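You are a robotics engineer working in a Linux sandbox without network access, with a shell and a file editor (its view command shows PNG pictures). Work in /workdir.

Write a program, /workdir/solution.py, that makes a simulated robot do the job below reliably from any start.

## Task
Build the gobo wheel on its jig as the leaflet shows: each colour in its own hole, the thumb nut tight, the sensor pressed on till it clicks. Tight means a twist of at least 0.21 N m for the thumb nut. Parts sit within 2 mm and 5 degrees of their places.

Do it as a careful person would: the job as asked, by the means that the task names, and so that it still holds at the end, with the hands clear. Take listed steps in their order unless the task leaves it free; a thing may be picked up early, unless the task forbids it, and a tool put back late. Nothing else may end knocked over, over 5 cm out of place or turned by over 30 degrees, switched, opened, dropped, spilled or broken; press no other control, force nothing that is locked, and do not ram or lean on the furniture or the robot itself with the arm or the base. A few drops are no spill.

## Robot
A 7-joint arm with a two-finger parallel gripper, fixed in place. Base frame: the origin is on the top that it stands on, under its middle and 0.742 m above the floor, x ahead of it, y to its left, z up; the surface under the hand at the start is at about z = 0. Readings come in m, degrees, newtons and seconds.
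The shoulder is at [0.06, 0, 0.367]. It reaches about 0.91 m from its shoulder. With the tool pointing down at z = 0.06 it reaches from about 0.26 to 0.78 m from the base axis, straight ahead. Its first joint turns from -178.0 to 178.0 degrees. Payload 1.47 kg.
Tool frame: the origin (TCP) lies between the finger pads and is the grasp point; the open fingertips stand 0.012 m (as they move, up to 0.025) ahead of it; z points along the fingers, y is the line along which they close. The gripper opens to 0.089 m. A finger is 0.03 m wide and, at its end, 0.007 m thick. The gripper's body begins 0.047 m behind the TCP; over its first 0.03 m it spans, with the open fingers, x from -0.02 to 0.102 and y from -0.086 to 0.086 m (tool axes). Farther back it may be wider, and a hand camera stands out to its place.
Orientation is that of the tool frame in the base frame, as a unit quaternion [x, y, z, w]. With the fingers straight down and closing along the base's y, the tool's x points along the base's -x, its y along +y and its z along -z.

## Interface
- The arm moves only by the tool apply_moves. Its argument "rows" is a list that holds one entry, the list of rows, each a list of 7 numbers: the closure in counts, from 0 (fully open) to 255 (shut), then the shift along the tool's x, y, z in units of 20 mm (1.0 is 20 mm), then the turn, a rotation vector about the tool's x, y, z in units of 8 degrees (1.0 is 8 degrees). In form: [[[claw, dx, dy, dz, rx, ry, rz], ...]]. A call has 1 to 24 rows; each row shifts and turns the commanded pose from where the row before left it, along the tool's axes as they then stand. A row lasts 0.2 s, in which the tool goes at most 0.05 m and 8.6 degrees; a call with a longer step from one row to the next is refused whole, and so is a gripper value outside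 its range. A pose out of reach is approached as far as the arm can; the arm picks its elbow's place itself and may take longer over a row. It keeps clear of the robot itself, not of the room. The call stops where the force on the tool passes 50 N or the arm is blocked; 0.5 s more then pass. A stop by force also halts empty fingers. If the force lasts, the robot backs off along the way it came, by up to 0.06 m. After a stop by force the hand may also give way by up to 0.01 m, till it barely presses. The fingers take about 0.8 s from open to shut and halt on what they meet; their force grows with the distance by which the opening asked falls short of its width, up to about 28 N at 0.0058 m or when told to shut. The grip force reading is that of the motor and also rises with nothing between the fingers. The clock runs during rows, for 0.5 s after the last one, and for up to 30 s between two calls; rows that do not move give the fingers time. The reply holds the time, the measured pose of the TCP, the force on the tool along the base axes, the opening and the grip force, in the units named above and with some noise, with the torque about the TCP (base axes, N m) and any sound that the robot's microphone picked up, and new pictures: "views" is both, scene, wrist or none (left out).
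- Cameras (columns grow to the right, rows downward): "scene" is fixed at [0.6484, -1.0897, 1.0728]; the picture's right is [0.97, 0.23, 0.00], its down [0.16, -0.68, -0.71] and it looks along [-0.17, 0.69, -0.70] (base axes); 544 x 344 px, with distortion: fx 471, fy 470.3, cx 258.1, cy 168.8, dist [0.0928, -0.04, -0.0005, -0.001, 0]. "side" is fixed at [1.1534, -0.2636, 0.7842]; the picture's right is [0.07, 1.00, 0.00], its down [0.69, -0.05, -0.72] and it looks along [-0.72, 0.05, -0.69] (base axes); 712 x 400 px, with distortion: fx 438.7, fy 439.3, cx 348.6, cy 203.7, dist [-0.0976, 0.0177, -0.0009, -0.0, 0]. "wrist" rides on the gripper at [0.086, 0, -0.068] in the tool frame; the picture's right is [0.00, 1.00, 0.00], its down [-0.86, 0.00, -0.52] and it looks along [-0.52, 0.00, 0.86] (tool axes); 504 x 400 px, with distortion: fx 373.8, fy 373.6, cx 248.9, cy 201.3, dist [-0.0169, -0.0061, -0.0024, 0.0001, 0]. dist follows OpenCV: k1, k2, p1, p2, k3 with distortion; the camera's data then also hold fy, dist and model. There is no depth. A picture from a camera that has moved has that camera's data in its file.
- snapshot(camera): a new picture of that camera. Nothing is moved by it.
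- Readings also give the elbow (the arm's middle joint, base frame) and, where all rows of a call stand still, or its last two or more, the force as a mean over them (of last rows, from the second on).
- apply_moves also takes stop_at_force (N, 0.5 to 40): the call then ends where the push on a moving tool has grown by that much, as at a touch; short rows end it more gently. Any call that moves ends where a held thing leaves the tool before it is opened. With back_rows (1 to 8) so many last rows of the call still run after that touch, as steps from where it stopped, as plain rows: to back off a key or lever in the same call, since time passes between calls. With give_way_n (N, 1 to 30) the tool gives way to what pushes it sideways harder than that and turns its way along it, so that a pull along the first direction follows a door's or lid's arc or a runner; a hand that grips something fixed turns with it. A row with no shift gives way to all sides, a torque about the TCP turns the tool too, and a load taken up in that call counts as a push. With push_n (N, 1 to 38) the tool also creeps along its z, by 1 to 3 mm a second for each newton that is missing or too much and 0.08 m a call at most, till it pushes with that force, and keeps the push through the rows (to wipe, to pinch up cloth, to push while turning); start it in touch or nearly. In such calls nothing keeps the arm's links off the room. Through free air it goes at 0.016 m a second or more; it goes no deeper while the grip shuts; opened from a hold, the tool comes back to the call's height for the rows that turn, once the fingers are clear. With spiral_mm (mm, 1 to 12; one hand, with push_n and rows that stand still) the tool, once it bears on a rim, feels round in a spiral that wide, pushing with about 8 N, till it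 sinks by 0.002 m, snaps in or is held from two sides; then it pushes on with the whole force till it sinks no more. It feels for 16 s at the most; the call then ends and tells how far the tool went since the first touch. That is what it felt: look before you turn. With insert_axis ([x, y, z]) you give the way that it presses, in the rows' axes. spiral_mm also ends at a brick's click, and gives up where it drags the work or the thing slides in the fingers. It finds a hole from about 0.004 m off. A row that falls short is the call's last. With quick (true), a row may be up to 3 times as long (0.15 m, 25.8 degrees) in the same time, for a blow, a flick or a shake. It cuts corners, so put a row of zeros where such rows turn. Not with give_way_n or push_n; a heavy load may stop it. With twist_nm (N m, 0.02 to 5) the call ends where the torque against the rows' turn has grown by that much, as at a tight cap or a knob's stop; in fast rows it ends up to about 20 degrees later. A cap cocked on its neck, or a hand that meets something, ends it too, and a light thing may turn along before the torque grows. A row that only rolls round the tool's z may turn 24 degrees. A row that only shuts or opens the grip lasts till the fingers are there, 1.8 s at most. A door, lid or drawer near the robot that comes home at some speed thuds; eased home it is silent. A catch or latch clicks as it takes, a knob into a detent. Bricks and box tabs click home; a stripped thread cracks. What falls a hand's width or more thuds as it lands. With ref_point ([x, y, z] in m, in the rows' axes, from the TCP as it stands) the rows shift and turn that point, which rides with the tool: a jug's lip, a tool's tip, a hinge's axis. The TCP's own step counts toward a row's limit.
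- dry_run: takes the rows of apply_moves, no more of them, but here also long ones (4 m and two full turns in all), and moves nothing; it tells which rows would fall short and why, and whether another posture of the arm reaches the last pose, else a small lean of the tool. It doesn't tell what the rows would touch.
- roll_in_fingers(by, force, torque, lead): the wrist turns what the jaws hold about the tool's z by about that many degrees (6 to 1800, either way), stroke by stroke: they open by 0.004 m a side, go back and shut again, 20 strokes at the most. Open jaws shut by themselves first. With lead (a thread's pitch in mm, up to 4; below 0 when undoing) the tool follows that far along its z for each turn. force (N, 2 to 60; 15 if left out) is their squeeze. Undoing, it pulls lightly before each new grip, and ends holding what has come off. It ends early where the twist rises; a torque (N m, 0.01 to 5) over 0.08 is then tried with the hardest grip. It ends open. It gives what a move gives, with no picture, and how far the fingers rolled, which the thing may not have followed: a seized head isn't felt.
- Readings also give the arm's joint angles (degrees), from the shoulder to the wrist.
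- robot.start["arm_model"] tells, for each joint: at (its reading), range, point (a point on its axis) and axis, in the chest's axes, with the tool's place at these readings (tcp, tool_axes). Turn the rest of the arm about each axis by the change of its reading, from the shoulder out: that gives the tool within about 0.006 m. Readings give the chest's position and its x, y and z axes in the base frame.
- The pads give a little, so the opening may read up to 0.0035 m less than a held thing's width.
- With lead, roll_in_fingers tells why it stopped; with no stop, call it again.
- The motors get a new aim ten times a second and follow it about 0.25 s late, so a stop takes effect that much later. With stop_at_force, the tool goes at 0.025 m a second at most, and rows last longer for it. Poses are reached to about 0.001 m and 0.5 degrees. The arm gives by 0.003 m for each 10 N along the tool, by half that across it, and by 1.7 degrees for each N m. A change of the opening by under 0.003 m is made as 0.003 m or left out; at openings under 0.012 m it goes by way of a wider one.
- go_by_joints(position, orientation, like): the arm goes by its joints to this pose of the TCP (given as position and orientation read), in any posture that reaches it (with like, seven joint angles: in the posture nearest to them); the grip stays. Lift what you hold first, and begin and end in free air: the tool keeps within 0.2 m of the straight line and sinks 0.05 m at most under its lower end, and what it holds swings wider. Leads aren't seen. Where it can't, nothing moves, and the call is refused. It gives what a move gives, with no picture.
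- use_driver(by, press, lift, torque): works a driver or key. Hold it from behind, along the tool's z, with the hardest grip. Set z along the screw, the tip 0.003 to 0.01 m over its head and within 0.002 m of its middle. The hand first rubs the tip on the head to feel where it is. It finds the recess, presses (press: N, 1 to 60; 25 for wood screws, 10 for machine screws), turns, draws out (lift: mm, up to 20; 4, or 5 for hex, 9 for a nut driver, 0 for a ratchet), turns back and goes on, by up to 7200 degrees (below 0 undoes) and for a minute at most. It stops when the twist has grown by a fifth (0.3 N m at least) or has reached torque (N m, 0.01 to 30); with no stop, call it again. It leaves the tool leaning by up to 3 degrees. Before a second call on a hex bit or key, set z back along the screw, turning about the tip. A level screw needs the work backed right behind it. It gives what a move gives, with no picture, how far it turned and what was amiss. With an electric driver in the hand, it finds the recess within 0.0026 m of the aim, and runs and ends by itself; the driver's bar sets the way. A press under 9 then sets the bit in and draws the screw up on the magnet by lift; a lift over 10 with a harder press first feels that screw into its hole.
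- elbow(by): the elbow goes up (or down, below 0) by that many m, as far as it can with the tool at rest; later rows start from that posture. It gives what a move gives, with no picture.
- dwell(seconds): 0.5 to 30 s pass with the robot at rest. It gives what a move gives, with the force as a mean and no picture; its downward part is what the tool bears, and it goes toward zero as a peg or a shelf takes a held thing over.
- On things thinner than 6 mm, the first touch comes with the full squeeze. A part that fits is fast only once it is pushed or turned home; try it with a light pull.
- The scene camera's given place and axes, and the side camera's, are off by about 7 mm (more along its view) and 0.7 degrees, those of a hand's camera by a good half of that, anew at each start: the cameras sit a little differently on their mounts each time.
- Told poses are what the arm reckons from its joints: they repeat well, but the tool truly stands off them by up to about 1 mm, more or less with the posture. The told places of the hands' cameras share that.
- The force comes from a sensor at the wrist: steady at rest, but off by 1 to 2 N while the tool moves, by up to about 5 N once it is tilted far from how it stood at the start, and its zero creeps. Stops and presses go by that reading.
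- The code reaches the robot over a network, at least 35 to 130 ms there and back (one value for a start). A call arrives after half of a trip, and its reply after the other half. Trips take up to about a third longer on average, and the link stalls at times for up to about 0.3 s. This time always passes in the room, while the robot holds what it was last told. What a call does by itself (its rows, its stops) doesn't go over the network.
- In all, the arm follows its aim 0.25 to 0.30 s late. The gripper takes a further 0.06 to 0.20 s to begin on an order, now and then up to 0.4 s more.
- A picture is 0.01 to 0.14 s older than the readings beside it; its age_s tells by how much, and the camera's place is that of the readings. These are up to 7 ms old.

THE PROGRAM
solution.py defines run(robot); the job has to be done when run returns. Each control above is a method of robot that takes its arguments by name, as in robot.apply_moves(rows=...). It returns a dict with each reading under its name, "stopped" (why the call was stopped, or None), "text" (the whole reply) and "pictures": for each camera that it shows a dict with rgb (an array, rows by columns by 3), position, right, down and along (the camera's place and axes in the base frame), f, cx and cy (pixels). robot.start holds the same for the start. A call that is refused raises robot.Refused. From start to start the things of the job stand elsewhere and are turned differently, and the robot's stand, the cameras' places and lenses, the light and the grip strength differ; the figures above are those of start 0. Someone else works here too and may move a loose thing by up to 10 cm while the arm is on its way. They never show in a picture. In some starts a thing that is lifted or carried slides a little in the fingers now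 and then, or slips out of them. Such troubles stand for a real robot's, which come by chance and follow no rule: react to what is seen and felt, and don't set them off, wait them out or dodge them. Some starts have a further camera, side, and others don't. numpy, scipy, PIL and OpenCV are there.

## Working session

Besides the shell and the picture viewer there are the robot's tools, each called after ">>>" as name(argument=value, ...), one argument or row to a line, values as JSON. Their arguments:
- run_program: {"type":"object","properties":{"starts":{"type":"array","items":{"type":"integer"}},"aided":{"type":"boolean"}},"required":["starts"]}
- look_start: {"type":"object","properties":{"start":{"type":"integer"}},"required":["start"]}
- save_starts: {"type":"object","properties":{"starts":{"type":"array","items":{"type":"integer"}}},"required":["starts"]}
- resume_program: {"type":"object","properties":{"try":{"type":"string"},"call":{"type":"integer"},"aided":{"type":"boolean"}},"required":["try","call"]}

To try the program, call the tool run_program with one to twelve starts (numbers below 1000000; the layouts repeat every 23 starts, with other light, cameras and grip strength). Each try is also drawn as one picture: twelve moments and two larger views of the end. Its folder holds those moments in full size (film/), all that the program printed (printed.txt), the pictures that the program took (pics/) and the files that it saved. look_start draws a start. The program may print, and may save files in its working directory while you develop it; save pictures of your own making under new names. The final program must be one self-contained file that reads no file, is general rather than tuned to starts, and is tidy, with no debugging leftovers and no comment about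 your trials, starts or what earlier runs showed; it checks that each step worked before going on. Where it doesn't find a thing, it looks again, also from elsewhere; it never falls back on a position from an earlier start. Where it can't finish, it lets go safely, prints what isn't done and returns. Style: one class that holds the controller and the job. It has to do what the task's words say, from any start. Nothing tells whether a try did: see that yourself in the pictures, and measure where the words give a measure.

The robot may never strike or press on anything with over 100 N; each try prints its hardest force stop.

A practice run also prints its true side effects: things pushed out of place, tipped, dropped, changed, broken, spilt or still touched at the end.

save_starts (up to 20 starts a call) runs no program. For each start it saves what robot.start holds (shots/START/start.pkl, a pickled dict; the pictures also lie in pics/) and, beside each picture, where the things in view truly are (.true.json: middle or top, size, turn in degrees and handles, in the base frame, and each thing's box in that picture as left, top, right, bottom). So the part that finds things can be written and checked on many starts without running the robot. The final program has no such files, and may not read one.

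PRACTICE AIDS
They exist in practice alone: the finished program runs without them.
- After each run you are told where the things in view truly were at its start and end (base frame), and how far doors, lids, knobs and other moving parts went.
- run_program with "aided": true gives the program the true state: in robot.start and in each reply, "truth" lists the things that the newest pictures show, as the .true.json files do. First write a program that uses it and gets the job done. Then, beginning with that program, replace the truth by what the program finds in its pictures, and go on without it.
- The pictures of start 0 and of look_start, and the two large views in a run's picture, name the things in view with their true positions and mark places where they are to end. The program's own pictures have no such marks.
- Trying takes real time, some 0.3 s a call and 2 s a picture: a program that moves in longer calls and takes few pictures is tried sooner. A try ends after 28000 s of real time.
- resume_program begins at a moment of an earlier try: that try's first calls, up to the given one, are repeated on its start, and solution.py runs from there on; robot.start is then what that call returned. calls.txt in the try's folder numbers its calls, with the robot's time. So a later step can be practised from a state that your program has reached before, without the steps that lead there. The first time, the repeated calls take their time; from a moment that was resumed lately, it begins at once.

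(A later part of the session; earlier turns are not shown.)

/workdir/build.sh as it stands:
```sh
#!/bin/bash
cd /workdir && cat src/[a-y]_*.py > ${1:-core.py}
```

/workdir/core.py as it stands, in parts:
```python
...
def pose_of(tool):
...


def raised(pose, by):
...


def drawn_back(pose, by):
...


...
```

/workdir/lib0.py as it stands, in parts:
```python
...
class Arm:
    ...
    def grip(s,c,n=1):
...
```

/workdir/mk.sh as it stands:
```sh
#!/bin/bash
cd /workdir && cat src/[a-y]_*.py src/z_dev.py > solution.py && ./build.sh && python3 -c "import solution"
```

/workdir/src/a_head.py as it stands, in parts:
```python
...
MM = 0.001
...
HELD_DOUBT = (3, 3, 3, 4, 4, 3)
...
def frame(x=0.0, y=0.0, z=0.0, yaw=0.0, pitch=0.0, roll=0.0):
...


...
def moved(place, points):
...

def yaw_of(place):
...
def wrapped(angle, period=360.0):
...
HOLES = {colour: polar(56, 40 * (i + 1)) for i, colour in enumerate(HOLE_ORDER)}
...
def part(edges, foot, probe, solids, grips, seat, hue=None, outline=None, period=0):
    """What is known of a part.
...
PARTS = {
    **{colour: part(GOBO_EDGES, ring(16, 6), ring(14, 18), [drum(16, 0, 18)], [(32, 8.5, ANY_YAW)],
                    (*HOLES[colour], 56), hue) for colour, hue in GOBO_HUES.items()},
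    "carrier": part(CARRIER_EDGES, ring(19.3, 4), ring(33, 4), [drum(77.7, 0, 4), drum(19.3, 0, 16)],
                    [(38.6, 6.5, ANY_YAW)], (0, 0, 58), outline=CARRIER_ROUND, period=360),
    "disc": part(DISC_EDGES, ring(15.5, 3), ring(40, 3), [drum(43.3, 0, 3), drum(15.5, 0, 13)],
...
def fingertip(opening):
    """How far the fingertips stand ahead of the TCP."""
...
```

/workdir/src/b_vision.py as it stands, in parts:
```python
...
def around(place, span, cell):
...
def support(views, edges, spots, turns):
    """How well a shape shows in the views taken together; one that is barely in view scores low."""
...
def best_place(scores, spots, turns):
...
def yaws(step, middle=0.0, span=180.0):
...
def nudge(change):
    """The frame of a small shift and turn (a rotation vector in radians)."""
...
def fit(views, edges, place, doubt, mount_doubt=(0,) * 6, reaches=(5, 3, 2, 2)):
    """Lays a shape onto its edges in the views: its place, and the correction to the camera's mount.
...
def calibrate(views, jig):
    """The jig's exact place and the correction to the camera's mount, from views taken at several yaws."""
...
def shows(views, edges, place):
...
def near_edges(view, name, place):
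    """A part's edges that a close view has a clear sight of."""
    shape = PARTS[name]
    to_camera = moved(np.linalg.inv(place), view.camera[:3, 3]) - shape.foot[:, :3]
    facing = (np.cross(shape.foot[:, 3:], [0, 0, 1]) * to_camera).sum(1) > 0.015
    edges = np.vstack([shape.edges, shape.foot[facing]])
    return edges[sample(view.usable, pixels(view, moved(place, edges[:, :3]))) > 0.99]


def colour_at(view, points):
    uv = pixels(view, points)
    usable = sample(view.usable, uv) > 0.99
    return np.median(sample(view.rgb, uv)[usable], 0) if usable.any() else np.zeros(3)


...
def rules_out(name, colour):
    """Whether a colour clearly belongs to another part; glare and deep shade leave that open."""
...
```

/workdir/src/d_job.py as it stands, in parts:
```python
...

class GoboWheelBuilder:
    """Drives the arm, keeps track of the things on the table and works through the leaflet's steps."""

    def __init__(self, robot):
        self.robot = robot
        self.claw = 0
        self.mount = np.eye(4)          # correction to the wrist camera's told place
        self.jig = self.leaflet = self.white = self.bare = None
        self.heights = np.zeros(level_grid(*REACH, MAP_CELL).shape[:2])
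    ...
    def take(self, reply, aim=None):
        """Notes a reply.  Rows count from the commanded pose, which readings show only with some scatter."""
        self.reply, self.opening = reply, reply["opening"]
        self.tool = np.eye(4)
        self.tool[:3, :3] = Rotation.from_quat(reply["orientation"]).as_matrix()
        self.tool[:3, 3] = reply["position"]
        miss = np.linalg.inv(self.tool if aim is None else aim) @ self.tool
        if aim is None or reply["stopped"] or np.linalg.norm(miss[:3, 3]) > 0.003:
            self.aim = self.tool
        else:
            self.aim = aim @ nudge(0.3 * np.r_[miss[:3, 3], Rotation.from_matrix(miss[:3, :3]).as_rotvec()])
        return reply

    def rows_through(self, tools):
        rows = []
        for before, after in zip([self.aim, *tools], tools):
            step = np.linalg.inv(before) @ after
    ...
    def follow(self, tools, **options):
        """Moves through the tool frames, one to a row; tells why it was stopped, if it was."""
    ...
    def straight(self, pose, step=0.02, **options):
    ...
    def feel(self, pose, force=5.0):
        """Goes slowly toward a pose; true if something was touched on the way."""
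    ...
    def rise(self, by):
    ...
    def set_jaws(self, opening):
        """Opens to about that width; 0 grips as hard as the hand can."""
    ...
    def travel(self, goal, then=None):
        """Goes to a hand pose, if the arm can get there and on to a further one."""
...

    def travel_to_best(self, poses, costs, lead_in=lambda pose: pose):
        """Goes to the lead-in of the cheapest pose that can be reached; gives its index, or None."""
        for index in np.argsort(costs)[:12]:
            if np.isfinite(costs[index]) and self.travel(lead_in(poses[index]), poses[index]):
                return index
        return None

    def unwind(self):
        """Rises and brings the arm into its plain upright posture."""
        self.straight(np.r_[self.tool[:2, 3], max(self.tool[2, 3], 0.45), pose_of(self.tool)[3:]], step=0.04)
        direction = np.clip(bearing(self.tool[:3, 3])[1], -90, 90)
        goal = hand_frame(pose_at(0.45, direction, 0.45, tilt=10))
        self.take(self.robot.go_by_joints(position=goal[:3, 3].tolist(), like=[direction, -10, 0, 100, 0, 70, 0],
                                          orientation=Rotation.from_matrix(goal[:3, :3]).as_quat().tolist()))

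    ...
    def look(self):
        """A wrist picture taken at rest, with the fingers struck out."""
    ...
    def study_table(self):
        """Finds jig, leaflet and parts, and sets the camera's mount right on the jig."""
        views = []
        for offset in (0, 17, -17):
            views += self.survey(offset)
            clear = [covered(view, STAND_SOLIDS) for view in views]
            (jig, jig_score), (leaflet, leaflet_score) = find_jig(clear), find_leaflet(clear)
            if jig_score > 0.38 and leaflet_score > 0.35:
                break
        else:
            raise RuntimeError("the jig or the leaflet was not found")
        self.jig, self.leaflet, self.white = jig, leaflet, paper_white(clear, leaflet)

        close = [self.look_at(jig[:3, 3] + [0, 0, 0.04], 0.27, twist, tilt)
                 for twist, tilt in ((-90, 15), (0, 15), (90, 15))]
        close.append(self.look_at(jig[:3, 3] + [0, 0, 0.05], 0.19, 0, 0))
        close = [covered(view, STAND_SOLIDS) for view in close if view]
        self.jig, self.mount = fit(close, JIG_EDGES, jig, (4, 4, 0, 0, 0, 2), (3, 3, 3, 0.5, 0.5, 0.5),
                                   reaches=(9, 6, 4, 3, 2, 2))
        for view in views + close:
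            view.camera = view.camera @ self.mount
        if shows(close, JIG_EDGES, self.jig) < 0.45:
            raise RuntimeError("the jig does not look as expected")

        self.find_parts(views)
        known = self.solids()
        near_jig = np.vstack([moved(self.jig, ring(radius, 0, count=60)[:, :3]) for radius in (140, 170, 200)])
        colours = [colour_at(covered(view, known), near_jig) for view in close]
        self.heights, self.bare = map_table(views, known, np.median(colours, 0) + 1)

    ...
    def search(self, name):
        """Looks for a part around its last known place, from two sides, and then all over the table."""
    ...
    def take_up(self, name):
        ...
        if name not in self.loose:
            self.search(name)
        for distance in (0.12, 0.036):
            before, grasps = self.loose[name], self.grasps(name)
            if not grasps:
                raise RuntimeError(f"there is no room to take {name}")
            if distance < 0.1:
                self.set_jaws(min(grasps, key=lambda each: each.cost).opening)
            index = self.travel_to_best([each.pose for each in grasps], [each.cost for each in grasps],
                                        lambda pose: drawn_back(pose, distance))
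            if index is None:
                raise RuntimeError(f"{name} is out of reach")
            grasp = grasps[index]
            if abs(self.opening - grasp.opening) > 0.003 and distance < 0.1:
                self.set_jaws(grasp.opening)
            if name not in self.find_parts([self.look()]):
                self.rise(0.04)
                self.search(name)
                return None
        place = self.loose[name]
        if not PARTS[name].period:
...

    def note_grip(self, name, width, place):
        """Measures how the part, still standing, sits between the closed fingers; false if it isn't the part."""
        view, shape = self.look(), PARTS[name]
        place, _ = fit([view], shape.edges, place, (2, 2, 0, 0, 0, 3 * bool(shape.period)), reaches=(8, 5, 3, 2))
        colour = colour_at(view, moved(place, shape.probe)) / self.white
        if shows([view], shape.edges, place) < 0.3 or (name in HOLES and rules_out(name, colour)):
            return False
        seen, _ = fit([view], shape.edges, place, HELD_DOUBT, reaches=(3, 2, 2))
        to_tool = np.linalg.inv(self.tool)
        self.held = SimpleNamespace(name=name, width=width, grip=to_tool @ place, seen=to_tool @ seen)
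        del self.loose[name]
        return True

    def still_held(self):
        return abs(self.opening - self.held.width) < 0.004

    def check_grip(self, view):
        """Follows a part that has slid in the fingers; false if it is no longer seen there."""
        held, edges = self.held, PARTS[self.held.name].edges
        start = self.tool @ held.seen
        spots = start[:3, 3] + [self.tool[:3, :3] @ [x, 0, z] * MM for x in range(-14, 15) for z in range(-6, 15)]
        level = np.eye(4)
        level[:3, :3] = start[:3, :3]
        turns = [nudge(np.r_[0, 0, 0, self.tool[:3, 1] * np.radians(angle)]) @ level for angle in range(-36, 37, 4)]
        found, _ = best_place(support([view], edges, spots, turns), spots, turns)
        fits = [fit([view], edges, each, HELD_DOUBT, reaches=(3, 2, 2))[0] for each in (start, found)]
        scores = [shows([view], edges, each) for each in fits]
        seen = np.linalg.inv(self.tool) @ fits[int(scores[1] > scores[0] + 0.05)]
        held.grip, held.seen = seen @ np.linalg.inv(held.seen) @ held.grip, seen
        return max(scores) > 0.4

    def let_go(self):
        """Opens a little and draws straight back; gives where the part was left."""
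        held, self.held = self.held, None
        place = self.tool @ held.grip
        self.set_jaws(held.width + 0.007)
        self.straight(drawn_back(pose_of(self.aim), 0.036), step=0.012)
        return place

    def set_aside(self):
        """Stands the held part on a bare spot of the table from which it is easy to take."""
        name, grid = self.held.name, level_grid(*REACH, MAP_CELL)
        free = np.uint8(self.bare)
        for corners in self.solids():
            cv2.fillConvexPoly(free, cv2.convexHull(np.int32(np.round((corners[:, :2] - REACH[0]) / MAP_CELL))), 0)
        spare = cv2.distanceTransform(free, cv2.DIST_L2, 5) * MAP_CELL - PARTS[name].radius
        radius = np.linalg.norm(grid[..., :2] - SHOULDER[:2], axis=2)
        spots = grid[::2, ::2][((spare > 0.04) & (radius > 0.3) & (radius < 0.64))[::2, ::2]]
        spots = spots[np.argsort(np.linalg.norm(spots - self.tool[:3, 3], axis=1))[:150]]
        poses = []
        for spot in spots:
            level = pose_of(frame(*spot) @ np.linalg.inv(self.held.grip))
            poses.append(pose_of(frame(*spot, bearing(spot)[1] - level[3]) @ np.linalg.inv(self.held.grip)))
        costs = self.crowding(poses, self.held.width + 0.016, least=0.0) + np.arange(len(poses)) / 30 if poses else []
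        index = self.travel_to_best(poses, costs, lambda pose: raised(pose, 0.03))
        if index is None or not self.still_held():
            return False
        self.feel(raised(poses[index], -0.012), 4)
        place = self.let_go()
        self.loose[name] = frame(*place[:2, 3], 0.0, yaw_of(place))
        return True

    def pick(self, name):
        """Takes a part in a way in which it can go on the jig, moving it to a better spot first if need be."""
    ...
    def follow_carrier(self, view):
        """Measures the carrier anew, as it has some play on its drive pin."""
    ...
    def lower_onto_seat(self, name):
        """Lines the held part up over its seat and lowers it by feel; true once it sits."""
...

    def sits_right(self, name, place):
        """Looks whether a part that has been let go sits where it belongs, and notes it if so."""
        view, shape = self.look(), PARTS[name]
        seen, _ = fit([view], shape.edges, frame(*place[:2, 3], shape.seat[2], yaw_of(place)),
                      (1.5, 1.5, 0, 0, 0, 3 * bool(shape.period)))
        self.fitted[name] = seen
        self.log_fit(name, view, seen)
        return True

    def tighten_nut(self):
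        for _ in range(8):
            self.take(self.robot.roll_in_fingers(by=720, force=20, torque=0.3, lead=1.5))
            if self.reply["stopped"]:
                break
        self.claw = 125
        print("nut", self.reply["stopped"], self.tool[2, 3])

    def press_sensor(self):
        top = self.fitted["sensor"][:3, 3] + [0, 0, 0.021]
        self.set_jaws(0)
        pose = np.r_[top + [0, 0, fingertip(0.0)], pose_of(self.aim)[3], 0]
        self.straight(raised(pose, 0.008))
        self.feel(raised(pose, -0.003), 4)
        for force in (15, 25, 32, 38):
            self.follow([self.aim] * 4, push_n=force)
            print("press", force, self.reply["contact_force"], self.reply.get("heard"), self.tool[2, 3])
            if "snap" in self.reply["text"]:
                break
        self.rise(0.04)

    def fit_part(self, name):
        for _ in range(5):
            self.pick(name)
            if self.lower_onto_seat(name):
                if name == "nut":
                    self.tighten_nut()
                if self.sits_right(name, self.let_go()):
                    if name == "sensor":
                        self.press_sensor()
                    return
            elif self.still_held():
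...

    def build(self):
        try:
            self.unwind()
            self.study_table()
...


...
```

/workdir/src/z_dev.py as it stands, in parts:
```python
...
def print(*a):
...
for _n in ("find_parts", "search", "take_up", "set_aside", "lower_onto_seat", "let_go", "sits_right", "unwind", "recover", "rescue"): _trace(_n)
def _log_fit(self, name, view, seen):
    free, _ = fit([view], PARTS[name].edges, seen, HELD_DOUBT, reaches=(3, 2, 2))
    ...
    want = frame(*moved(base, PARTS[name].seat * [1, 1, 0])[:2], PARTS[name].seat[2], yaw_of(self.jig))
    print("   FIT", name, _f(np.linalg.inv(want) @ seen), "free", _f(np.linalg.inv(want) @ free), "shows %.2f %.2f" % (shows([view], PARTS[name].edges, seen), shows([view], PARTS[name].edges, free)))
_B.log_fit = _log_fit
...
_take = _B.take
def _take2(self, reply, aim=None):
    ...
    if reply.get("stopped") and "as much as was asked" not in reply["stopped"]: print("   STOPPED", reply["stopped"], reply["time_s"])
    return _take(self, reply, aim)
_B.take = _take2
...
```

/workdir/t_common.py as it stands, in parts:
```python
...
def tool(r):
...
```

```bash
cd /workdir && python3 - <<'E'
p='src/b_vision.py'; s=open(p).read()
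s=s.replace('''def colour_at(view''','''def locate(view, name, place, span):
    """A standing part's exact place within that span of a rough one in a close view, and how well it shows."""
    edges, turning = near_edges(view, name, place), bool(PARTS[name].period)
    if len(edges) < 12:
        return place, 0.0
    spots, turns = around(place, span, 0.0005), yaws(2, yaw_of(place) + 1, 7) if turning else [np.eye(4)]
    place, _ = best_place(support([view], edges, spots, turns), spots, turns)
    place, _ = fit([view], edges, place, (1, 1, 0, 0, 0, 2 * turning), reaches=(3, 2, 2))
    return place, shows([view], edges, place)


def colour_at(view''')
s=s.replace('''    edges = np.vstack([shape.edges, shape.foot[facing]])
''','''    edges = np.vstack([shape.edges, shape.foot[facing]])
''')
open(p,'w').write(s)

p='src/d_job.py'; s=open(p).read()
def sub(a,b,new):
    global s
    i=s.index(a); j=s.index(b,i); s=s[:i]+new+s[j:]
s=s.replace('''class GoboWheelBuilder:''','''class Slipped(Exception):
    """The held part has left the fingers."""


class GoboWheelBuilder:''')
s=s.replace('''            self.aim = aim @ nudge(0.3 * np.r_[miss[:3, 3], Rotation.from_matrix(miss[:3, :3]).as_rotvec()])
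        return reply
''','''            self.aim = aim @ nudge(0.3 * np.r_[miss[:3, 3], Rotation.from_matrix(miss[:3, :3]).as_rotvec()])
        if self.held and (self.opening < self.held.width - 0.004 or "left the tool" in str(reply["stopped"])):
            self.loose[self.held.name], self.held = frame(*self.tool[:2, 3]), None
            raise Slipped
        return reply
''')
sub("    def travel_to_best","    def unwind",'''    def travel_to_best(self, poses, costs, lead_in=lambda pose: pose):
        """Goes to the lead-in of the cheapest pose that can be reached; gives its index, or None."""
        order = [index for index in np.argsort(costs)[:12] if np.isfinite(costs[index])]
        if order and abs(self.reply["joint angles"][2]) > 45:
            self.take(self.robot.elbow(by=0.3))
        for fresh_posture in (False, True):
            if order and fresh_posture:
                self.unwind()
            for index in order:
                if self.travel(lead_in(poses[index]), poses[index]):
                    return index
        return None

''')
sub("        self.jig, self.mount = fit(close","        for view in views + close",'''        self.jig, self.mount = calibrate(close, jig)
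''')
s=s.replace('''            index = self.travel_to_best([each.pose for each in grasps], [each.cost for each in grasps],
                                        lambda pose: drawn_back(pose, distance))
''','''            costs = [each.cost + (distance < 0.1) * abs(wrapped(each.pose[3] - yaw_of(self.aim))) / 45
                     for each in grasps]
            index = self.travel_to_best([each.pose for each in grasps], costs, lambda pose: drawn_back(pose, distance))
''')
sub("    def note_grip","    def let_go",'''    def note_grip(self, name, width, place):
        """Measures how the part, still standing, sits between the closed fingers; false if it isn't the part."""
        view = self.look()
        place, score = locate(view, name, place, 0.006)
        colour = colour_at(view, moved(place, PARTS[name].probe)) / self.white
        if score < 0.3 or (name in HOLES and rules_out(name, colour)):
            return False
        seen, _ = fit([view], near_edges(view, name, place), place, HELD_DOUBT, reaches=(3, 2, 2))
        to_tool = np.linalg.inv(self.tool)
        self.held = SimpleNamespace(name=name, width=width, grip=to_tool @ place, seen=to_tool @ seen)
        del self.loose[name]
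        return True

    def check_grip(self, view):
        """Follows a part that has slid in the fingers; false if it has swung too far to be fitted so."""
        held, start = self.held, self.tool @ self.held.seen
        edges = near_edges(view, held.name, start)
        spots = start[:3, 3] + [self.tool[:3, :3] @ [x, 0, z] * MM for x in range(-14, 15) for z in range(-6, 15)]
        level = np.eye(4)
        level[:3, :3] = start[:3, :3]
        turns = [nudge(np.r_[0, 0, 0, self.tool[:3, 1] * np.radians(angle)]) @ level for angle in range(-36, 37, 4)]
        found, _ = best_place(support([view], edges, spots, turns), spots, turns)
        fits = [fit([view], edges, each, HELD_DOUBT, reaches=(3, 2, 2))[0] for each in (start, found)]
        scores = [shows([view], edges, each) for each in fits]
        seen = fits[int(scores[1] > scores[0] + 0.15)]
        change = np.linalg.inv(start) @ seen
        swung = np.degrees(np.arccos(min(change[2, 2], 1)))
        print("   GRIP", np.round(scores, 2), change[:3, 3] * 1000, swung)
        if np.linalg.norm(change[:3, 3]) > 0.0012 or swung > 3:
            held.grip, held.seen = held.seen @ change @ np.linalg.inv(held.seen) @ held.grip, held.seen @ change
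        return abs(held.grip[2, 2]) > np.cos(np.radians(8))

''')
s=s.replace("if index is None or not self.still_held():\n            return False\n        self.feel(raised(poses[index], -0.012), 4)","if index is None:\n            return False\n        self.feel(raised(poses[index], -0.012), 4)")
s=s.replace("            if index is None or not self.still_held():\n                return False\n","            if index is None:\n                return False\n")
sub("    def sits_right","    def build",'''    def sits_right(self, name, place):
        """Looks whether a part that has been let go sits where it belongs, and notes it if so."""
        view, shape = self.look(), PARTS[name]
        seen, score = locate(view, name, frame(*place[:2, 3], shape.seat[2], yaw_of(place)), 0.005)
        self.fitted[name] = seen
        if name in HOLES:
            self.follow_carrier(view)
        self.log_fit(name, view, seen, score)
        return True

    def tighten_nut(self):
        held, self.held = self.held, None
        for _ in range(8):
            self.take(self.robot.roll_in_fingers(by=720, force=20, torque=0.3, lead=1.5))
            print("nut", self.reply["text"], self.tool[2, 3])
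            if self.reply["stopped"]:
                break
        self.claw = 125
        self.rise(0.036)

    def press_sensor(self):
        top = self.fitted["sensor"][:3, 3] + [0, 0, 0.021]
        self.set_jaws(0)
        pose = np.r_[top + [0, 0, fingertip(0.0)], pose_of(self.aim)[3], 0]
        self.straight(raised(pose, 0.008))
        self.feel(raised(pose, -0.003), 4)
        for force in (15, 25, 32, 38):
            self.follow([self.aim] * 4, push_n=force)
            print("press", force, self.reply["contact_force"], self.reply.get("heard"), self.tool[2, 3])
            if "snap" in self.reply["text"]:
                break
        self.rise(0.04)

    def fit_part(self, name):
        for _ in range(5):
            try:
                self.pick(name)
                if not self.lower_onto_seat(name):
                    self.set_aside()
                    continue
            except Slipped:
                print("LOST", name, self.reply["time_s"], self.tool[:3, 3], self.reply["stopped"])
                self.set_jaws(0.089)
                self.rise(0.06)
                self.search(name)
                continue
            if name == "nut":
                self.tighten_nut()
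                place = self.jig
            else:
                place = self.let_go()
            if self.sits_right(name, place):
                if name == "sensor":
                    self.press_sensor()
                return
        raise RuntimeError(f"{name} could not be fitted")

''')
open(p,'w').write(s)
p='src/z_dev.py'; s=open(p).read()
s=s.replace("def _log_fit(self, name, view, seen):","def _log_fit(self, name, view, seen, score):").replace('''"shows %.2f %.2f" % (shows([view], PARTS[name].edges, seen),''','''"shows %.2f %.2f" % (score,''')
s=s.replace('''    return _take(self, reply, aim)''','''    if "elbow" in reply["text"][:60]: print("   ELBOW", reply["time_s"], reply["joint angles"])
    return _take(self, reply, aim)''')
open(p,'w').write(s)
E
grep -n still_held src/*.py; ./mk.sh
```

```text
(no output)
```

>>> run_program(
  starts=[0,1,2,3,4,5,6,7],
  aided=true,
)

```text
start 0: the program ran to its end; ended at 701 s after 360 calls; force stops 0; side effects: none; picture: runs/013_start0/film.png
truly, at the start (base frame, m): gobo carrier middle [0.268, 0.029, 0.008], turned -31.0 degrees; red gobo middle [0.485, -0.337, 0.009], turned -42.0 degrees; white gobo middle [0.421, -0.245, 0.009], turned 4.0 degrees; green gobo middle [0.706, -0.456, 0.009], turned 45.0 degrees; orange gobo middle [0.456, 0.021, 0.009], turned 86.0 degrees; purple gobo middle [0.513, -0.185, 0.009], turned 138.0 degrees; yellow gobo middle [0.528, -0.386, 0.009], turned 161.0 degrees; blue gobo middle [0.603, -0.249, 0.009], turned 101.0 degrees; pink gobo middle [0.581, -0.054, 0.009], turned 133.0 degrees; retaining disc middle [0.334, 0.28, 0.007], turned -65.0 degrees; nylon collar middle [0.462, 0.169, 0.005], turned 64.0 degrees; thumb nut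 middle [0.652, -0.044, 0.007], turned 11.0 degrees; index sensor middle [0.606, -0.127, 0.011], turned 77.0 degrees; leaflet middle [0.716, 0.114, 0.133], turned -49.0 degrees
truly, at the end (base frame, m): gobo carrier middle [0.405, -0.096, 0.066], turned -49.0 degrees; red gobo middle [0.46, -0.105, 0.065], turned -98.0 degrees; white gobo middle [0.454, -0.067, 0.065], turned 37.0 degrees; green gobo middle [0.424, -0.043, 0.065], turned 76.0 degrees; orange gobo middle [0.386, -0.044, 0.065], turned 18.0 degrees; purple gobo middle [0.357, -0.069, 0.065], turned -123.0 degrees; yellow gobo middle [0.351, -0.106, 0.065], turned 140.0 degrees; blue gobo middle [0.37, -0.139, 0.065], turned 93.0 degrees; pink gobo middle [0.406, -0.152, 0.065], turned 56.0 degrees; retaining disc middle [0.405, -0.095, 0.081], turned -170.0 degrees; nylon collar middle [0.405, -0.096, 0.092], turned 53.0 degrees; thumb nut middle [0.405, -0.096, 0.104], turned 30.0 degrees; index sensor middle [0.499, -0.184, 0.013], turned 8.0 degrees
LOST sensor 678.6 [ 0.4938 -0.1638  0.1304] stopped in row 15: the held thing left the tool; the commanded pose is now the measured one
Stopped: there is no room to take sensor. Not done: sensor.

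start 1: the program ran to its end; ended at 404 s after 268 calls; force stops 0; side effects: none; picture: runs/013_start1/film.png
truly, at the start (base frame, m): gobo carrier middle [0.2, 0.657, 0.008], turned -19.0 degrees; red gobo middle [0.059, 0.393, 0.009], turned -3.0 degrees; white gobo middle [0.321, 0.147, 0.009], turned -84.0 degrees; green gobo middle [0.367, 0.077, 0.009], turned 89.0 degrees; orange gobo middle [0.427, 0.429, 0.009], turned -63.0 degrees; purple gobo middle [0.463, 0.112, 0.009], turned -49.0 degrees; yellow gobo middle [0.208, 0.251, 0.009], turned -155.0 degrees; blue gobo middle [0.168, 0.468, 0.009], turned 0.0 degrees; pink gobo middle [0.408, 0.507, 0.009], turned -161.0 degrees; retaining disc middle [0.475, 0.241, 0.007], turned -175.0 degrees; nylon collar middle [0.317, 0.282, 0.005], turned -35.0 degrees; thumb nut middle [0.373, 0.261, 0.007], turned -90.0 degrees; index sensor middle [0.265, -0.106, 0.011], turned 151.0 degrees
truly, at the end (base frame, m): gobo carrier middle [0.286, 0.419, 0.066], turned -90.0 degrees; red gobo middle [0.14, 0.36, 0.009], turned 15.0 degrees; white gobo middle [0.342, 0.409, 0.065], turned -27.0 degrees; green gobo middle [0.334, 0.447, 0.065], turned -149.0 degrees; orange gobo middle [0.305, 0.472, 0.065], turned -24.0 degrees; purple gobo middle [0.463, 0.112, 0.009], turned -49.0 degrees; yellow gobo middle [0.208, 0.251, 0.009], turned -155.0 degrees; blue gobo middle [0.168, 0.468, 0.009], turned 0.0 degrees; pink gobo middle [0.408, 0.507, 0.009], turned -161.0 degrees; retaining disc middle [0.475, 0.241, 0.007], turned -175.0 degrees; nylon collar middle [0.317, 0.282, 0.005], turned -35.0 degrees; thumb nut middle [0.373, 0.261, 0.007], turned -90.0 degrees; index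 sensor middle [0.265, -0.106, 0.011], turned 151.0 degrees
Stopped: red could not be gripped. Not done: red, pink, blue, yellow, purple, disc, collar, nut, sensor.

start 2: the program ran to its end; ended at 801 s after 440 calls; force stops 0; side effects: none; picture: runs/013_start2/film.png
truly, at the start (base frame, m): gobo carrier middle [0.248, 0.094, 0.008], turned -14.0 degrees; red gobo middle [0.628, -0.236, 0.009], turned -180.0 degrees; white gobo middle [0.8, -0.259, 0.009], turned 1.0 degrees; green gobo middle [0.643, -0.174, 0.009], turned -33.0 degrees; orange gobo middle [0.655, -0.376, 0.009], turned 156.0 degrees; purple gobo middle [0.78, -0.347, 0.009], turned -14.0 degrees; yellow gobo middle [0.594, -0.12, 0.009], turned 163.0 degrees; blue gobo middle [0.576, -0.052, 0.009], turned 26.0 degrees; pink gobo middle [0.424, 0.067, 0.009], turned 14.0 degrees; retaining disc middle [0.469, 0.163, 0.007], turned -47.0 degrees; nylon collar middle [0.358, 0.272, 0.005], turned 13.0 degrees; thumb nut middle [0.454, -0.227, 0.007], turned -100.0 degrees; index sensor middle [0.517, 0.059, 0.011], turned -60.0 degrees; leaflet middle [0.609, 0.301, 0.133], turned -40.0 degrees
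truly, at the end (base frame, m): gobo carrier middle [0.43, -0.061, 0.066], turned -44.0 degrees; red gobo middle [0.486, -0.065, 0.065], turned 110.0 degrees; white gobo middle [0.476, -0.028, 0.065], turned 9.0 degrees; green gobo middle [0.444, -0.007, 0.065], turned -14.0 degrees; orange gobo middle [0.405, -0.01, 0.065], turned -166.0 degrees; purple gobo middle [0.38, -0.038, 0.065], turned 82.0 degrees; yellow gobo middle [0.377, -0.076, 0.065], turned 110.0 degrees; blue gobo middle [0.398, -0.107, 0.065], turned -46.0 degrees; pink gobo middle [0.435, -0.117, 0.065], turned -127.0 degrees; retaining disc middle [0.43, -0.061, 0.081], turned -102.0 degrees; nylon collar middle [0.43, -0.06, 0.092], turned -39.0 degrees; thumb nut middle [0.43, -0.06, 0.104], turned -74.0 degrees; index sensor middle [0.496, -0.118, 0.073], turned -40.0 degrees
LOST orange 169.8 [ 0.5997 -0.2183  0.1898] stopped in row 8: the held thing left the tool; the commanded pose is now the measured one
LOST nut 537.1 [ 0.4536 -0.2231  0.1595] stopped in row 4: the held thing left the tool; the commanded pose is now the measured one
The gobo wheel is built.

start 3: the program ran to its end; ended at 476 s after 306 calls; force stops 0; side effects: gobo purple is still touched; picture: runs/013_start3/film.png
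truly, at the start (base frame, m): gobo carrier middle [0.503, 0.261, 0.008], turned -68.0 degrees; red gobo middle [0.372, -0.171, 0.009], turned -123.0 degrees; white gobo middle [0.345, 0.144, 0.009], turned -115.0 degrees; green gobo middle [0.174, -0.276, 0.009], turned 12.0 degrees; orange gobo middle [0.47, -0.04, 0.009], turned 37.0 degrees; purple gobo middle [0.265, 0.032, 0.009], turned -163.0 degrees; yellow gobo middle [0.008, -0.209, 0.009], turned -171.0 degrees; blue gobo middle [0.201, -0.001, 0.009], turned 68.0 degrees; pink gobo middle [0.574, -0.04, 0.009], turned 38.0 degrees; retaining disc middle [0.631, 0.029, 0.007], turned -112.0 degrees; nylon collar middle [0.76, 0.06, 0.005], turned 12.0 degrees; thumb nut middle [0.271, -0.126, 0.007], turned 170.0 degrees; index sensor middle [0.153, -0.343, 0.011], turned -121.0 degrees; leaflet middle [0.634, -0.263, 0.133], turned -131.0 degrees
truly, at the end (base frame, m): gobo carrier middle [0.397, 0.043, 0.066], turned -130.0 degrees; red gobo middle [0.397, -0.013, 0.065], turned -85.0 degrees; white gobo middle [0.433, 0.0, 0.065], turned -46.0 degrees; green gobo middle [0.452, 0.034, 0.065], turned 171.0 degrees; orange gobo middle [0.446, 0.07, 0.065], turned 116.0 degrees; purple gobo middle [0.263, 0.03, 0.522], turned -163.0 degrees; yellow gobo middle [0.378, 0.095, 0.065], turned -26.0 degrees; blue gobo middle [0.349, 0.071, 0.065], turned 90.0 degrees; pink gobo middle [0.343, 0.034, 0.065], turned 45.0 degrees; retaining disc middle [0.631, 0.029, 0.007], turned -112.0 degrees; nylon collar middle [0.76, 0.06, 0.005], turned 12.0 degrees; thumb nut middle [0.271, -0.126, 0.007], turned 170.0 degrees; index sensor middle [0.153, -0.343, 0.011], turned -121.0 degrees
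Stopped: it found no way there; nothing moved. Not done: purple, disc, collar, nut, sensor.

start 4: the program ran to its end; ended at 408 s after 293 calls; force stops 0; side effects: none; picture: runs/013_start4/film.png
truly, at the start (base frame, m): gobo carrier middle [0.21, 0.251, 0.008], turned -23.0 degrees; red gobo middle [0.612, -0.07, 0.009], turned -148.0 degrees; white gobo middle [0.721, -0.375, 0.009], turned -87.0 degrees; green gobo middle [0.484, -0.18, 0.009], turned -13.0 degrees; orange gobo middle [0.375, -0.345, 0.009], turned 160.0 degrees; purple gobo middle [0.556, -0.273, 0.009], turned -137.0 degrees; yellow gobo middle [0.606, -0.232, 0.009], turned -117.0 degrees; blue gobo middle [0.55, -0.091, 0.009], turned 82.0 degrees; pink gobo middle [0.562, 0.028, 0.009], turned 44.0 degrees; retaining disc middle [0.455, 0.109, 0.007], turned -81.0 degrees; nylon collar middle [0.337, 0.142, 0.005], turned 144.0 degrees; thumb nut middle [0.687, -0.016, 0.007], turned 46.0 degrees; index sensor middle [0.664, -0.188, 0.011], turned 42.0 degrees
truly, at the end (base frame, m): gobo carrier middle [0.372, -0.018, 0.066], turned -44.0 degrees; red gobo middle [0.428, -0.021, 0.065], turned 163.0 degrees; white gobo middle [0.418, 0.015, 0.065], turned -79.0 degrees; green gobo middle [0.386, 0.036, 0.065], turned 5.0 degrees; orange gobo middle [0.348, 0.031, 0.065], turned 166.0 degrees; purple gobo middle [0.556, -0.273, 0.009], turned -137.0 degrees; yellow gobo middle [0.601, -0.341, 0.009], turned -137.0 degrees; blue gobo middle [0.34, -0.064, 0.065], turned 68.0 degrees; pink gobo middle [0.378, -0.074, 0.065], turned 2.0 degrees; retaining disc middle [0.455, 0.109, 0.007], turned -81.0 degrees; nylon collar middle [0.337, 0.142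, 0.005], turned 144.0 degrees; thumb nut middle [0.687, -0.016, 0.007], turned 46.0 degrees; index sensor middle [0.664, -0.188, 0.011], turned 42.0 degrees
Stopped: yellow could not be fitted. Not done: yellow, purple, disc, collar, nut, sensor.

start 5: the program ran to its end; ended at 445 s after 263 calls; force stops 0; side effects: none; picture: runs/013_start5/film.png
truly, at the start (base frame, m): gobo carrier middle [0.581, -0.465, 0.008], turned 166.0 degrees; red gobo middle [0.186, -0.383, 0.009], turned 72.0 degrees; white gobo middle [0.189, -0.04, 0.009], turned 5.0 degrees; green gobo middle [0.372, 0.031, 0.009], turned 25.0 degrees; orange gobo middle [0.232, -0.263, 0.009], turned 96.0 degrees; purple gobo middle [0.241, -0.14, 0.009], turned 136.0 degrees; yellow gobo middle [0.268, 0.088, 0.009], turned 34.0 degrees; blue gobo middle [0.511, -0.13, 0.009], turned -75.0 degrees; pink gobo middle [0.553, -0.224, 0.009], turned 123.0 degrees; retaining disc middle [0.458, -0.652, 0.007], turned 34.0 degrees; nylon collar middle [0.278, -0.328, 0.005], turned -14.0 degrees; thumb nut middle [0.092, -0.216, 0.007], turned -94.0 degrees; index sensor middle [0.333, -0.41, 0.011], turned 118.0 degrees; leaflet middle [0.094, -0.497, 0.133], turned 134.0 degrees
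truly, at the end (base frame, m): gobo carrier middle [0.443, -0.281, 0.066], turned 130.0 degrees; red gobo middle [0.186, -0.383, 0.009], turned 72.0 degrees; white gobo middle [0.189, -0.04, 0.009], turned 5.0 degrees; green gobo middle [0.424, -0.333, 0.065], turned 5.0 degrees; orange gobo middle [0.462, -0.333, 0.065], turned 73.0 degrees; purple gobo middle [0.241, -0.14, 0.009], turned 136.0 degrees; yellow gobo middle [0.268, 0.088, 0.009], turned 34.0 degrees; blue gobo middle [0.511, -0.13, 0.009], turned -75.0 degrees; pink gobo middle [0.553, -0.224, 0.009], turned 123.0 degrees; retaining disc middle [0.458, -0.652, 0.007], turned 34.0 degrees; nylon collar middle [0.278, -0.328, 0.005], turned -14.0 degrees; thumb nut middle [0.092, -0.216, 0.007], turned -94.0 degrees; index sensor middle [0.333, -0.41, 0.011], turned 118.0 degrees
Stopped: white could not be gripped. Not done: white, red, pink, blue, yellow, purple, disc, collar, nut, sensor.

start 6: the program ran to its end; ended at 304 s after 189 calls; force stops 0; side effects: none; picture: runs/013_start6/film.png
truly, at the start (base frame, m): gobo carrier middle [0.158, 0.252, 0.008], turned -8.0 degrees; red gobo middle [0.367, -0.267, 0.009], turned -76.0 degrees; white gobo middle [0.454, -0.112, 0.009], turned -29.0 degrees; green gobo middle [0.614, -0.306, 0.009], turned -172.0 degrees; orange gobo middle [0.297, -0.113, 0.009], turned 139.0 degrees; purple gobo middle [0.337, -0.392, 0.009], turned -158.0 degrees; yellow gobo middle [0.507, -0.185, 0.009], turned 66.0 degrees; blue gobo middle [0.593, 0.109, 0.009], turned 155.0 degrees; pink gobo middle [0.526, -0.048, 0.009], turned 142.0 degrees; retaining disc middle [0.441, 0.23, 0.007], turned -17.0 degrees; nylon collar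 middle [0.498, 0.01, 0.005], turned -97.0 degrees; thumb nut middle [0.676, -0.1, 0.007], turned -100.0 degrees; index sensor middle [0.346, 0.158, 0.011], turned 36.0 degrees; leaflet middle [0.669, 0.249, 0.133], turned -51.0 degrees
truly, at the end (base frame, m): gobo carrier middle [0.079, 0.441, 0.008], turned 7.0 degrees; red gobo middle [0.367, -0.267, 0.009], turned -76.0 degrees; white gobo middle [0.454, -0.112, 0.009], turned -29.0 degrees; green gobo middle [0.614, -0.306, 0.009], turned -172.0 degrees; orange gobo middle [0.297, -0.113, 0.009], turned 139.0 degrees; purple gobo middle [0.337, -0.392, 0.009], turned -158.0 degrees; yellow gobo middle [0.507, -0.185, 0.009], turned 66.0 degrees; blue gobo middle [0.593, 0.109, 0.009], turned 155.0 degrees; pink gobo middle [0.526, -0.048, 0.009], turned 142.0 degrees; retaining disc middle [0.441, 0.23, 0.007], turned -17.0 degrees; nylon collar middle [0.498, 0.01, 0.005], turned -97.0 degrees; thumb nut middle [0.676, -0.1, 0.007], turned -100.0 degrees; index sensor middle [0.346, 0.158, 0.011], turned 36.0 degrees; truss clamp middle [0.301, 0.716, 0.015], turned -21.0 degrees
Stopped: carrier could not be gripped. Not done: carrier, orange, green, white, red, pink, blue, yellow, purple, disc, collar, nut, sensor.

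start 7: the program ran to its end; ended at 659 s after 451 calls; force stops 0; side effects: none; picture: runs/013_start7/film.png
truly, at the start (base frame, m): gobo carrier middle [0.044, 0.388, 0.008], turned 144.0 degrees; red gobo middle [0.673, 0.181, 0.009], turned -1.0 degrees; white gobo middle [0.665, 0.317, 0.009], turned 12.0 degrees; green gobo middle [0.729, 0.258, 0.009], turned -81.0 degrees; orange gobo middle [0.762, 0.102, 0.009], turned -64.0 degrees; purple gobo middle [0.832, 0.144, 0.009], turned -114.0 degrees; yellow gobo middle [0.372, 0.362, 0.009], turned 16.0 degrees; blue gobo middle [0.34, 0.073, 0.009], turned -40.0 degrees; pink gobo middle [0.513, 0.259, 0.009], turned -108.0 degrees; retaining disc middle [0.254, 0.358, 0.007], turned 157.0 degrees; nylon collar middle [0.293, 0.146, 0.005], turned 105.0 degrees; thumb nut middle [0.721, 0.392, 0.007], turned -48.0 degrees; index sensor middle [0.586, 0.296, 0.011], turned 24.0 degrees
truly, at the end (base frame, m): gobo carrier middle [0.36, 0.232, 0.066], turned -10.0 degrees; red gobo middle [0.409, 0.26, 0.065], turned 104.0 degrees; white gobo middle [0.38, 0.285, 0.065], turned -34.0 degrees; green gobo middle [0.341, 0.285, 0.065], turned -64.0 degrees; orange gobo middle [0.312, 0.26, 0.065], turned -95.0 degrees; purple gobo middle [0.305, 0.223, 0.065], turned -29.0 degrees; yellow gobo middle [0.324, 0.189, 0.065], turned -61.0 degrees; blue gobo middle [0.36, 0.176, 0.065], turned -36.0 degrees; pink gobo middle [0.396, 0.189, 0.065], turned -154.0 degrees; retaining disc middle [0.359, 0.232, 0.081], turned 113.0 degrees; nylon collar middle [0.359, 0.232, 0.092], turned 53.0 degrees; thumb nut middle [0.408, 0.257, 0.082], turned 76.0 degrees; index sensor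 middle [0.586, 0.296, 0.011], turned 24.0 degrees; leaflet middle [0.457, 0.59, 0.133], turned -2.0 degrees
Stopped: sensor could not be gripped. Not done: sensor.
```

```bash
cd /workdir; for s in 1 4; do echo "=== $s"; tail -32 runs/013_start$s/trace.txt | cut -c1-190; done
```

```text
=== 1
 340.3 travel (141.9 369.3 71.2 y80.0 t-12.0 tw2) (140.6 362.0 36.0 y80.0 t-12.0 tw3) -> True q[71, 22, 6, 136, -5, 34, 2] cpu0.0
 341.1 find_parts [view] -> {'red'}  cpu1.3
 345.6 feel (140.3 361.9 36.0 y80.0 t-12.0 tw3) -> False (140.3 361.6 35.9 y79.8 t-12.0 tw2) F[0.0, -0.1, -0.7] o48.1 cpu0.0
 348.4 note_grip red 0.0320 <140.1 361.0 0.0 y0.0 t0.0> -> True {name=red width=0.0320 grip=<6.6 0.1 35.4 y80.0 t11.9> seen=<7.7 0.2 34.3 y80.0 t12.6>} o32.4 cpu0.1
 349.9 take_up red -> {pose=(140.6 362.0 36.0 y80.0 t-12.0 tw3) width=0.0320 opening=0.0480 direct=False cost=12.4008}  cpu3.7
 351.0 travel (140.0 360.9 66.0 y77.5 t-11.9 tw-0) (140.0 360.9 36.0 y77.5 t-11.9 tw-0) -> True q[72, 22, 5, 138, -4, 32, 2] cpu0.0
 353.6 feel (140.0 360.9 24.0 y77.5 t-11.9 tw-0) 4 -> True (140.3 361.6 36.0 y77.4 t-11.9 tw-0) F[0.2, 0.3, -0.5] o32.4 foot-56.0 cpu0.0
 356.2 let_go -> <140.1 360.8 -0.0 y-2.4 t0.3>  cpu0.0
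 356.2 set_aside -> True  cpu0.2
 358.0 travel (145.7 386.0 153.3 y77.6 t-12.0 tw0) (140.3 361.6 36.0 y77.6 t-12.0 tw0) -> True q[70, 11, 7, 133, -2, 47, 1] cpu0.0
 358.9 find_parts [view] -> {'red', 'yellow'}  cpu1.6
 363.6 travel (141.4 369.4 71.2 y80.0 t-12.0 tw2) (140.1 362.0 36.0 y80.0 t-12.0 tw2) -> True q[70, 22, 7, 137, -6, 33, 2] cpu0.0
 364.5 find_parts [view] -> {'red'}  cpu1.3
 369.0 feel (140.0 361.4 36.0 y80.0 t-12.0 tw2) -> False (139.9 361.4 35.1 y80.3 t-12.2 tw3) F[-0.1, -0.1, -0.5] o48.4 cpu0.0
 371.4 note_grip red 0.0320 <139.8 360.6 0.0 y0.0 t0.0> -> True {name=red width=0.0320 grip=<6.3 -0.1 34.8 y80.4 t12.1> seen=<7.6 0.0 33.5 y80.4 t12.8>} o32.0 cpu0.1
 372.9 take_up red -> {pose=(140.1 362.0 36.0 y80.0 t-12.0 tw2) width=0.0320 opening=0.0480 direct=False cost=12.4008}  cpu3.9
 374.0 travel (140.5 361.0 65.3 y77.5 t-12.1 tw0) (140.5 361.0 35.3 y77.5 t-12.1 tw0) -> True q[72, 22, 5, 138, -4, 32, 3] cpu0.0
 376.5 feel (140.5 361.0 23.3 y77.5 t-12.1 tw0) 4 -> True (140.2 361.6 39.1 y77.8 t-12.2 tw0) F[0.4, -0.2, -0.4] o32.0 foot-52.2 cpu0.0
 378.8 let_go -> <139.9 360.4 3.8 y-2.3 t0.3>  cpu0.0
 378.8 set_aside -> True  cpu0.1
 380.6 travel (145.4 385.7 153.3 y77.7 t-12.0 tw0) (140.1 361.3 36.0 y77.7 t-12.0 tw0) -> True q[70, 11, 8, 133, -2, 48, 2] cpu0.1
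 381.5 find_parts [view] -> {'red', 'yellow'}  cpu1.1
 385.4 travel (141.9 368.9 71.2 y80.0 t-12.0 tw3) (140.6 361.6 36.0 y80.0 t-12.0 tw3) -> True q[70, 22, 7, 137, -6, 33, 2] cpu0.0
 386.3 find_parts [view] -> {'red'}  cpu1.1
 390.6 feel (140.4 361.7 36.0 y80.0 t-12.0 tw3) -> False (140.7 362.1 35.7 y80.1 t-11.9 tw3) F[0.0, -0.2, -1.1] o48.1 cpu0.0
 393.3 note_grip red 0.0320 <140.3 360.8 0.0 y0.0 t0.0> -> True {name=red width=0.0320 grip=<6.0 0.0 35.2 y80.3 t11.9> seen=<7.1 0.2 34.1 y80.4 t12.5>} o32.0 cpu0.1
 394.9 take_up red -> {pose=(140.6 361.6 36.0 y80.0 t-12.0 tw3) width=0.0320 opening=0.0480 direct=False cost=12.4008}  cpu3.1
 396.0 travel (140.3 361.4 65.7 y77.5 t-11.9 tw-0) (140.3 361.4 35.7 y77.5 t-11.9 tw-0) -> True q[71, 22, 6, 138, -4, 32, 3] cpu0.0
 398.6 feel (140.3 361.4 23.7 y77.5 t-11.9 tw-0) 4 -> True (140.5 362.2 35.6 y77.4 t-11.8 tw-0) F[-0.1, -0.1, -0.4] o32.0 foot-56.1 cpu0.0
 401.2 let_go -> <140.2 360.9 -0.1 y-2.7 t0.1>  cpu0.0
 401.2 set_aside -> True  cpu0.1
Stopped: red could not be gripped. Not done: red, pink, blue, yellow, purple, disc, collar, nut, sensor.
=== 4
 353.7 note_grip yellow 0.0320 <600.5 -339.7 0.0 y0.0 t0.0> -> True {name=yellow width=0.0320 grip=<-0.4 -0.3 33.9 y-29.9 t0.2> seen=<1.6 -0.3 32.4 y-29.9 t1.0>} o32.9 cpu0.1
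 355.1 take_up yellow -> {pose=(601.1 -339.7 33.4 y330.0 t0.0 tw2) width=0.0320 opening=0.0480 direct=True cost=0.0006}  cpu3.2
 355.1 lower_onto_seat yellow -> False  cpu0.0
 356.0 travel (600.2 -340.3 63.9 y-32.2 t0.1 tw0) (600.2 -340.3 33.9 y-32.2 t0.1 tw0) -> True q[-26, 54, -8, 82, 10, 45, -6] cpu0.0
 358.5 feel (600.2 -340.3 21.9 y-32.2 t0.1 tw0) 4 -> True (600.1 -340.1 33.9 y-32.0 t0.0 tw0) F[0.0, 0.0, 0.9] o32.9 foot-56.0 cpu0.0
 361.2 let_go -> <600.0 -339.5 0.0 y-2.1 t0.5>  cpu0.0
 361.2 set_aside -> True  cpu0.1
 362.7 travel (600.0 -339.5 153.4 y327.9 t0.0 tw0) (600.0 -339.5 33.4 y327.9 t0.0 tw0) -> True q[-25, 44, -10, 83, 8, 53, -5] cpu0.0
 363.5 find_parts [view] -> {'purple', 'yellow'}  cpu1.7
 368.2 travel (600.7 -340.1 69.4 y330.0 t0.0 tw2) (600.7 -340.1 33.4 y330.0 t0.0 tw2) -> True q[-26, 53, -8, 81, 9, 46, -7] cpu0.0
 369.8 find_parts [view] -> {'purple', 'yellow'}  cpu1.6
 374.3 feel (600.0 -340.0 33.4 y330.0 t0.0 tw2) -> False (600.4 -340.2 33.2 y-30.2 t-0.0 tw2) F[0.1, 0.0, 0.5] o48.3 cpu0.0
 376.2 note_grip yellow 0.0320 <600.0 -340.0 0.0 y0.0 t0.0> -> True {name=yellow width=0.0320 grip=<0.0 -0.2 33.1 y-30.2 t0.4> seen=<1.6 -0.3 32.0 y-30.2 t1.2>} o32.9 cpu0.1
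 377.6 take_up yellow -> {pose=(600.7 -340.1 33.4 y330.0 t0.0 tw2) width=0.0320 opening=0.0480 direct=True cost=0.0006}  cpu3.7
 377.6 lower_onto_seat yellow -> False  cpu0.0
 378.5 travel (600.0 -340.0 63.1 y-32.2 t-0.0 tw-0) (600.0 -340.0 33.1 y-32.2 t-0.0 tw-0) -> True q[-26, 54, -8, 82, 10, 45, -6] cpu0.0
 381.0 feel (600.0 -340.0 21.1 y-32.2 t-0.0 tw-0) 4 -> True (600.1 -340.0 33.0 y-32.0 t-0.0 tw0) F[0.3, 0.0, 0.4] o32.9 foot-56.1 cpu0.0
 383.7 let_go -> <600.2 -339.8 -0.1 y-1.9 t0.5>  cpu0.0
 383.7 set_aside -> True  cpu0.1
 385.2 travel (600.2 -339.8 153.4 y328.1 t0.0 tw0) (600.2 -339.8 33.4 y328.1 t0.0 tw0) -> True q[-25, 44, -10, 83, 8, 54, -5] cpu0.0
 386.0 find_parts [view] -> {'purple', 'yellow'}  cpu1.4
 390.5 travel (600.4 -339.5 69.4 y330.0 t0.0 tw2) (600.4 -339.5 33.4 y330.0 t0.0 tw2) -> True q[-26, 53, -8, 82, 9, 45, -7] cpu0.0
 391.4 find_parts [view] -> {'purple', 'yellow'}  cpu1.1
 395.6 feel (600.1 -339.6 33.4 y330.0 t0.0 tw2) -> False (601.0 -339.6 33.2 y-30.0 t0.1 tw2) F[0.1, -0.3, 0.1] o47.6 cpu0.0
 398.8 note_grip yellow 0.0320 <600.1 -339.6 0.0 y0.0 t0.0> -> True {name=yellow width=0.0320 grip=<-1.3 -0.1 33.5 y-30.0 t0.2> seen=<0.5 -0.1 32.2 y-30.0 t1.1>} o32.9 cpu0.1
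 400.2 take_up yellow -> {pose=(600.4 -339.5 33.4 y330.0 t0.0 tw2) width=0.0320 opening=0.0480 direct=True cost=0.0006}  cpu3.0
 400.2 lower_onto_seat yellow -> False  cpu0.0
 401.3 travel (600.9 -340.8 63.5 y-32.2 t0.2 tw0) (600.9 -340.8 33.5 y-32.2 t0.2 tw0) -> True q[-26, 54, -8, 81, 9, 45, -5] cpu0.0
 403.8 feel (600.9 -340.8 21.5 y-32.2 t0.2 tw0) 4 -> True (601.0 -340.8 33.3 y-32.0 t-0.1 tw0) F[0.3, 0.2, 0.7] o32.9 foot-56.2 cpu0.0
 406.1 let_go -> <599.9 -340.0 -0.2 y-2.0 t0.3>  cpu0.0
 406.1 set_aside -> True  cpu0.1
Stopped: yellow could not be fitted. Not done: yellow, purple, disc, collar, nut, sensor.
```

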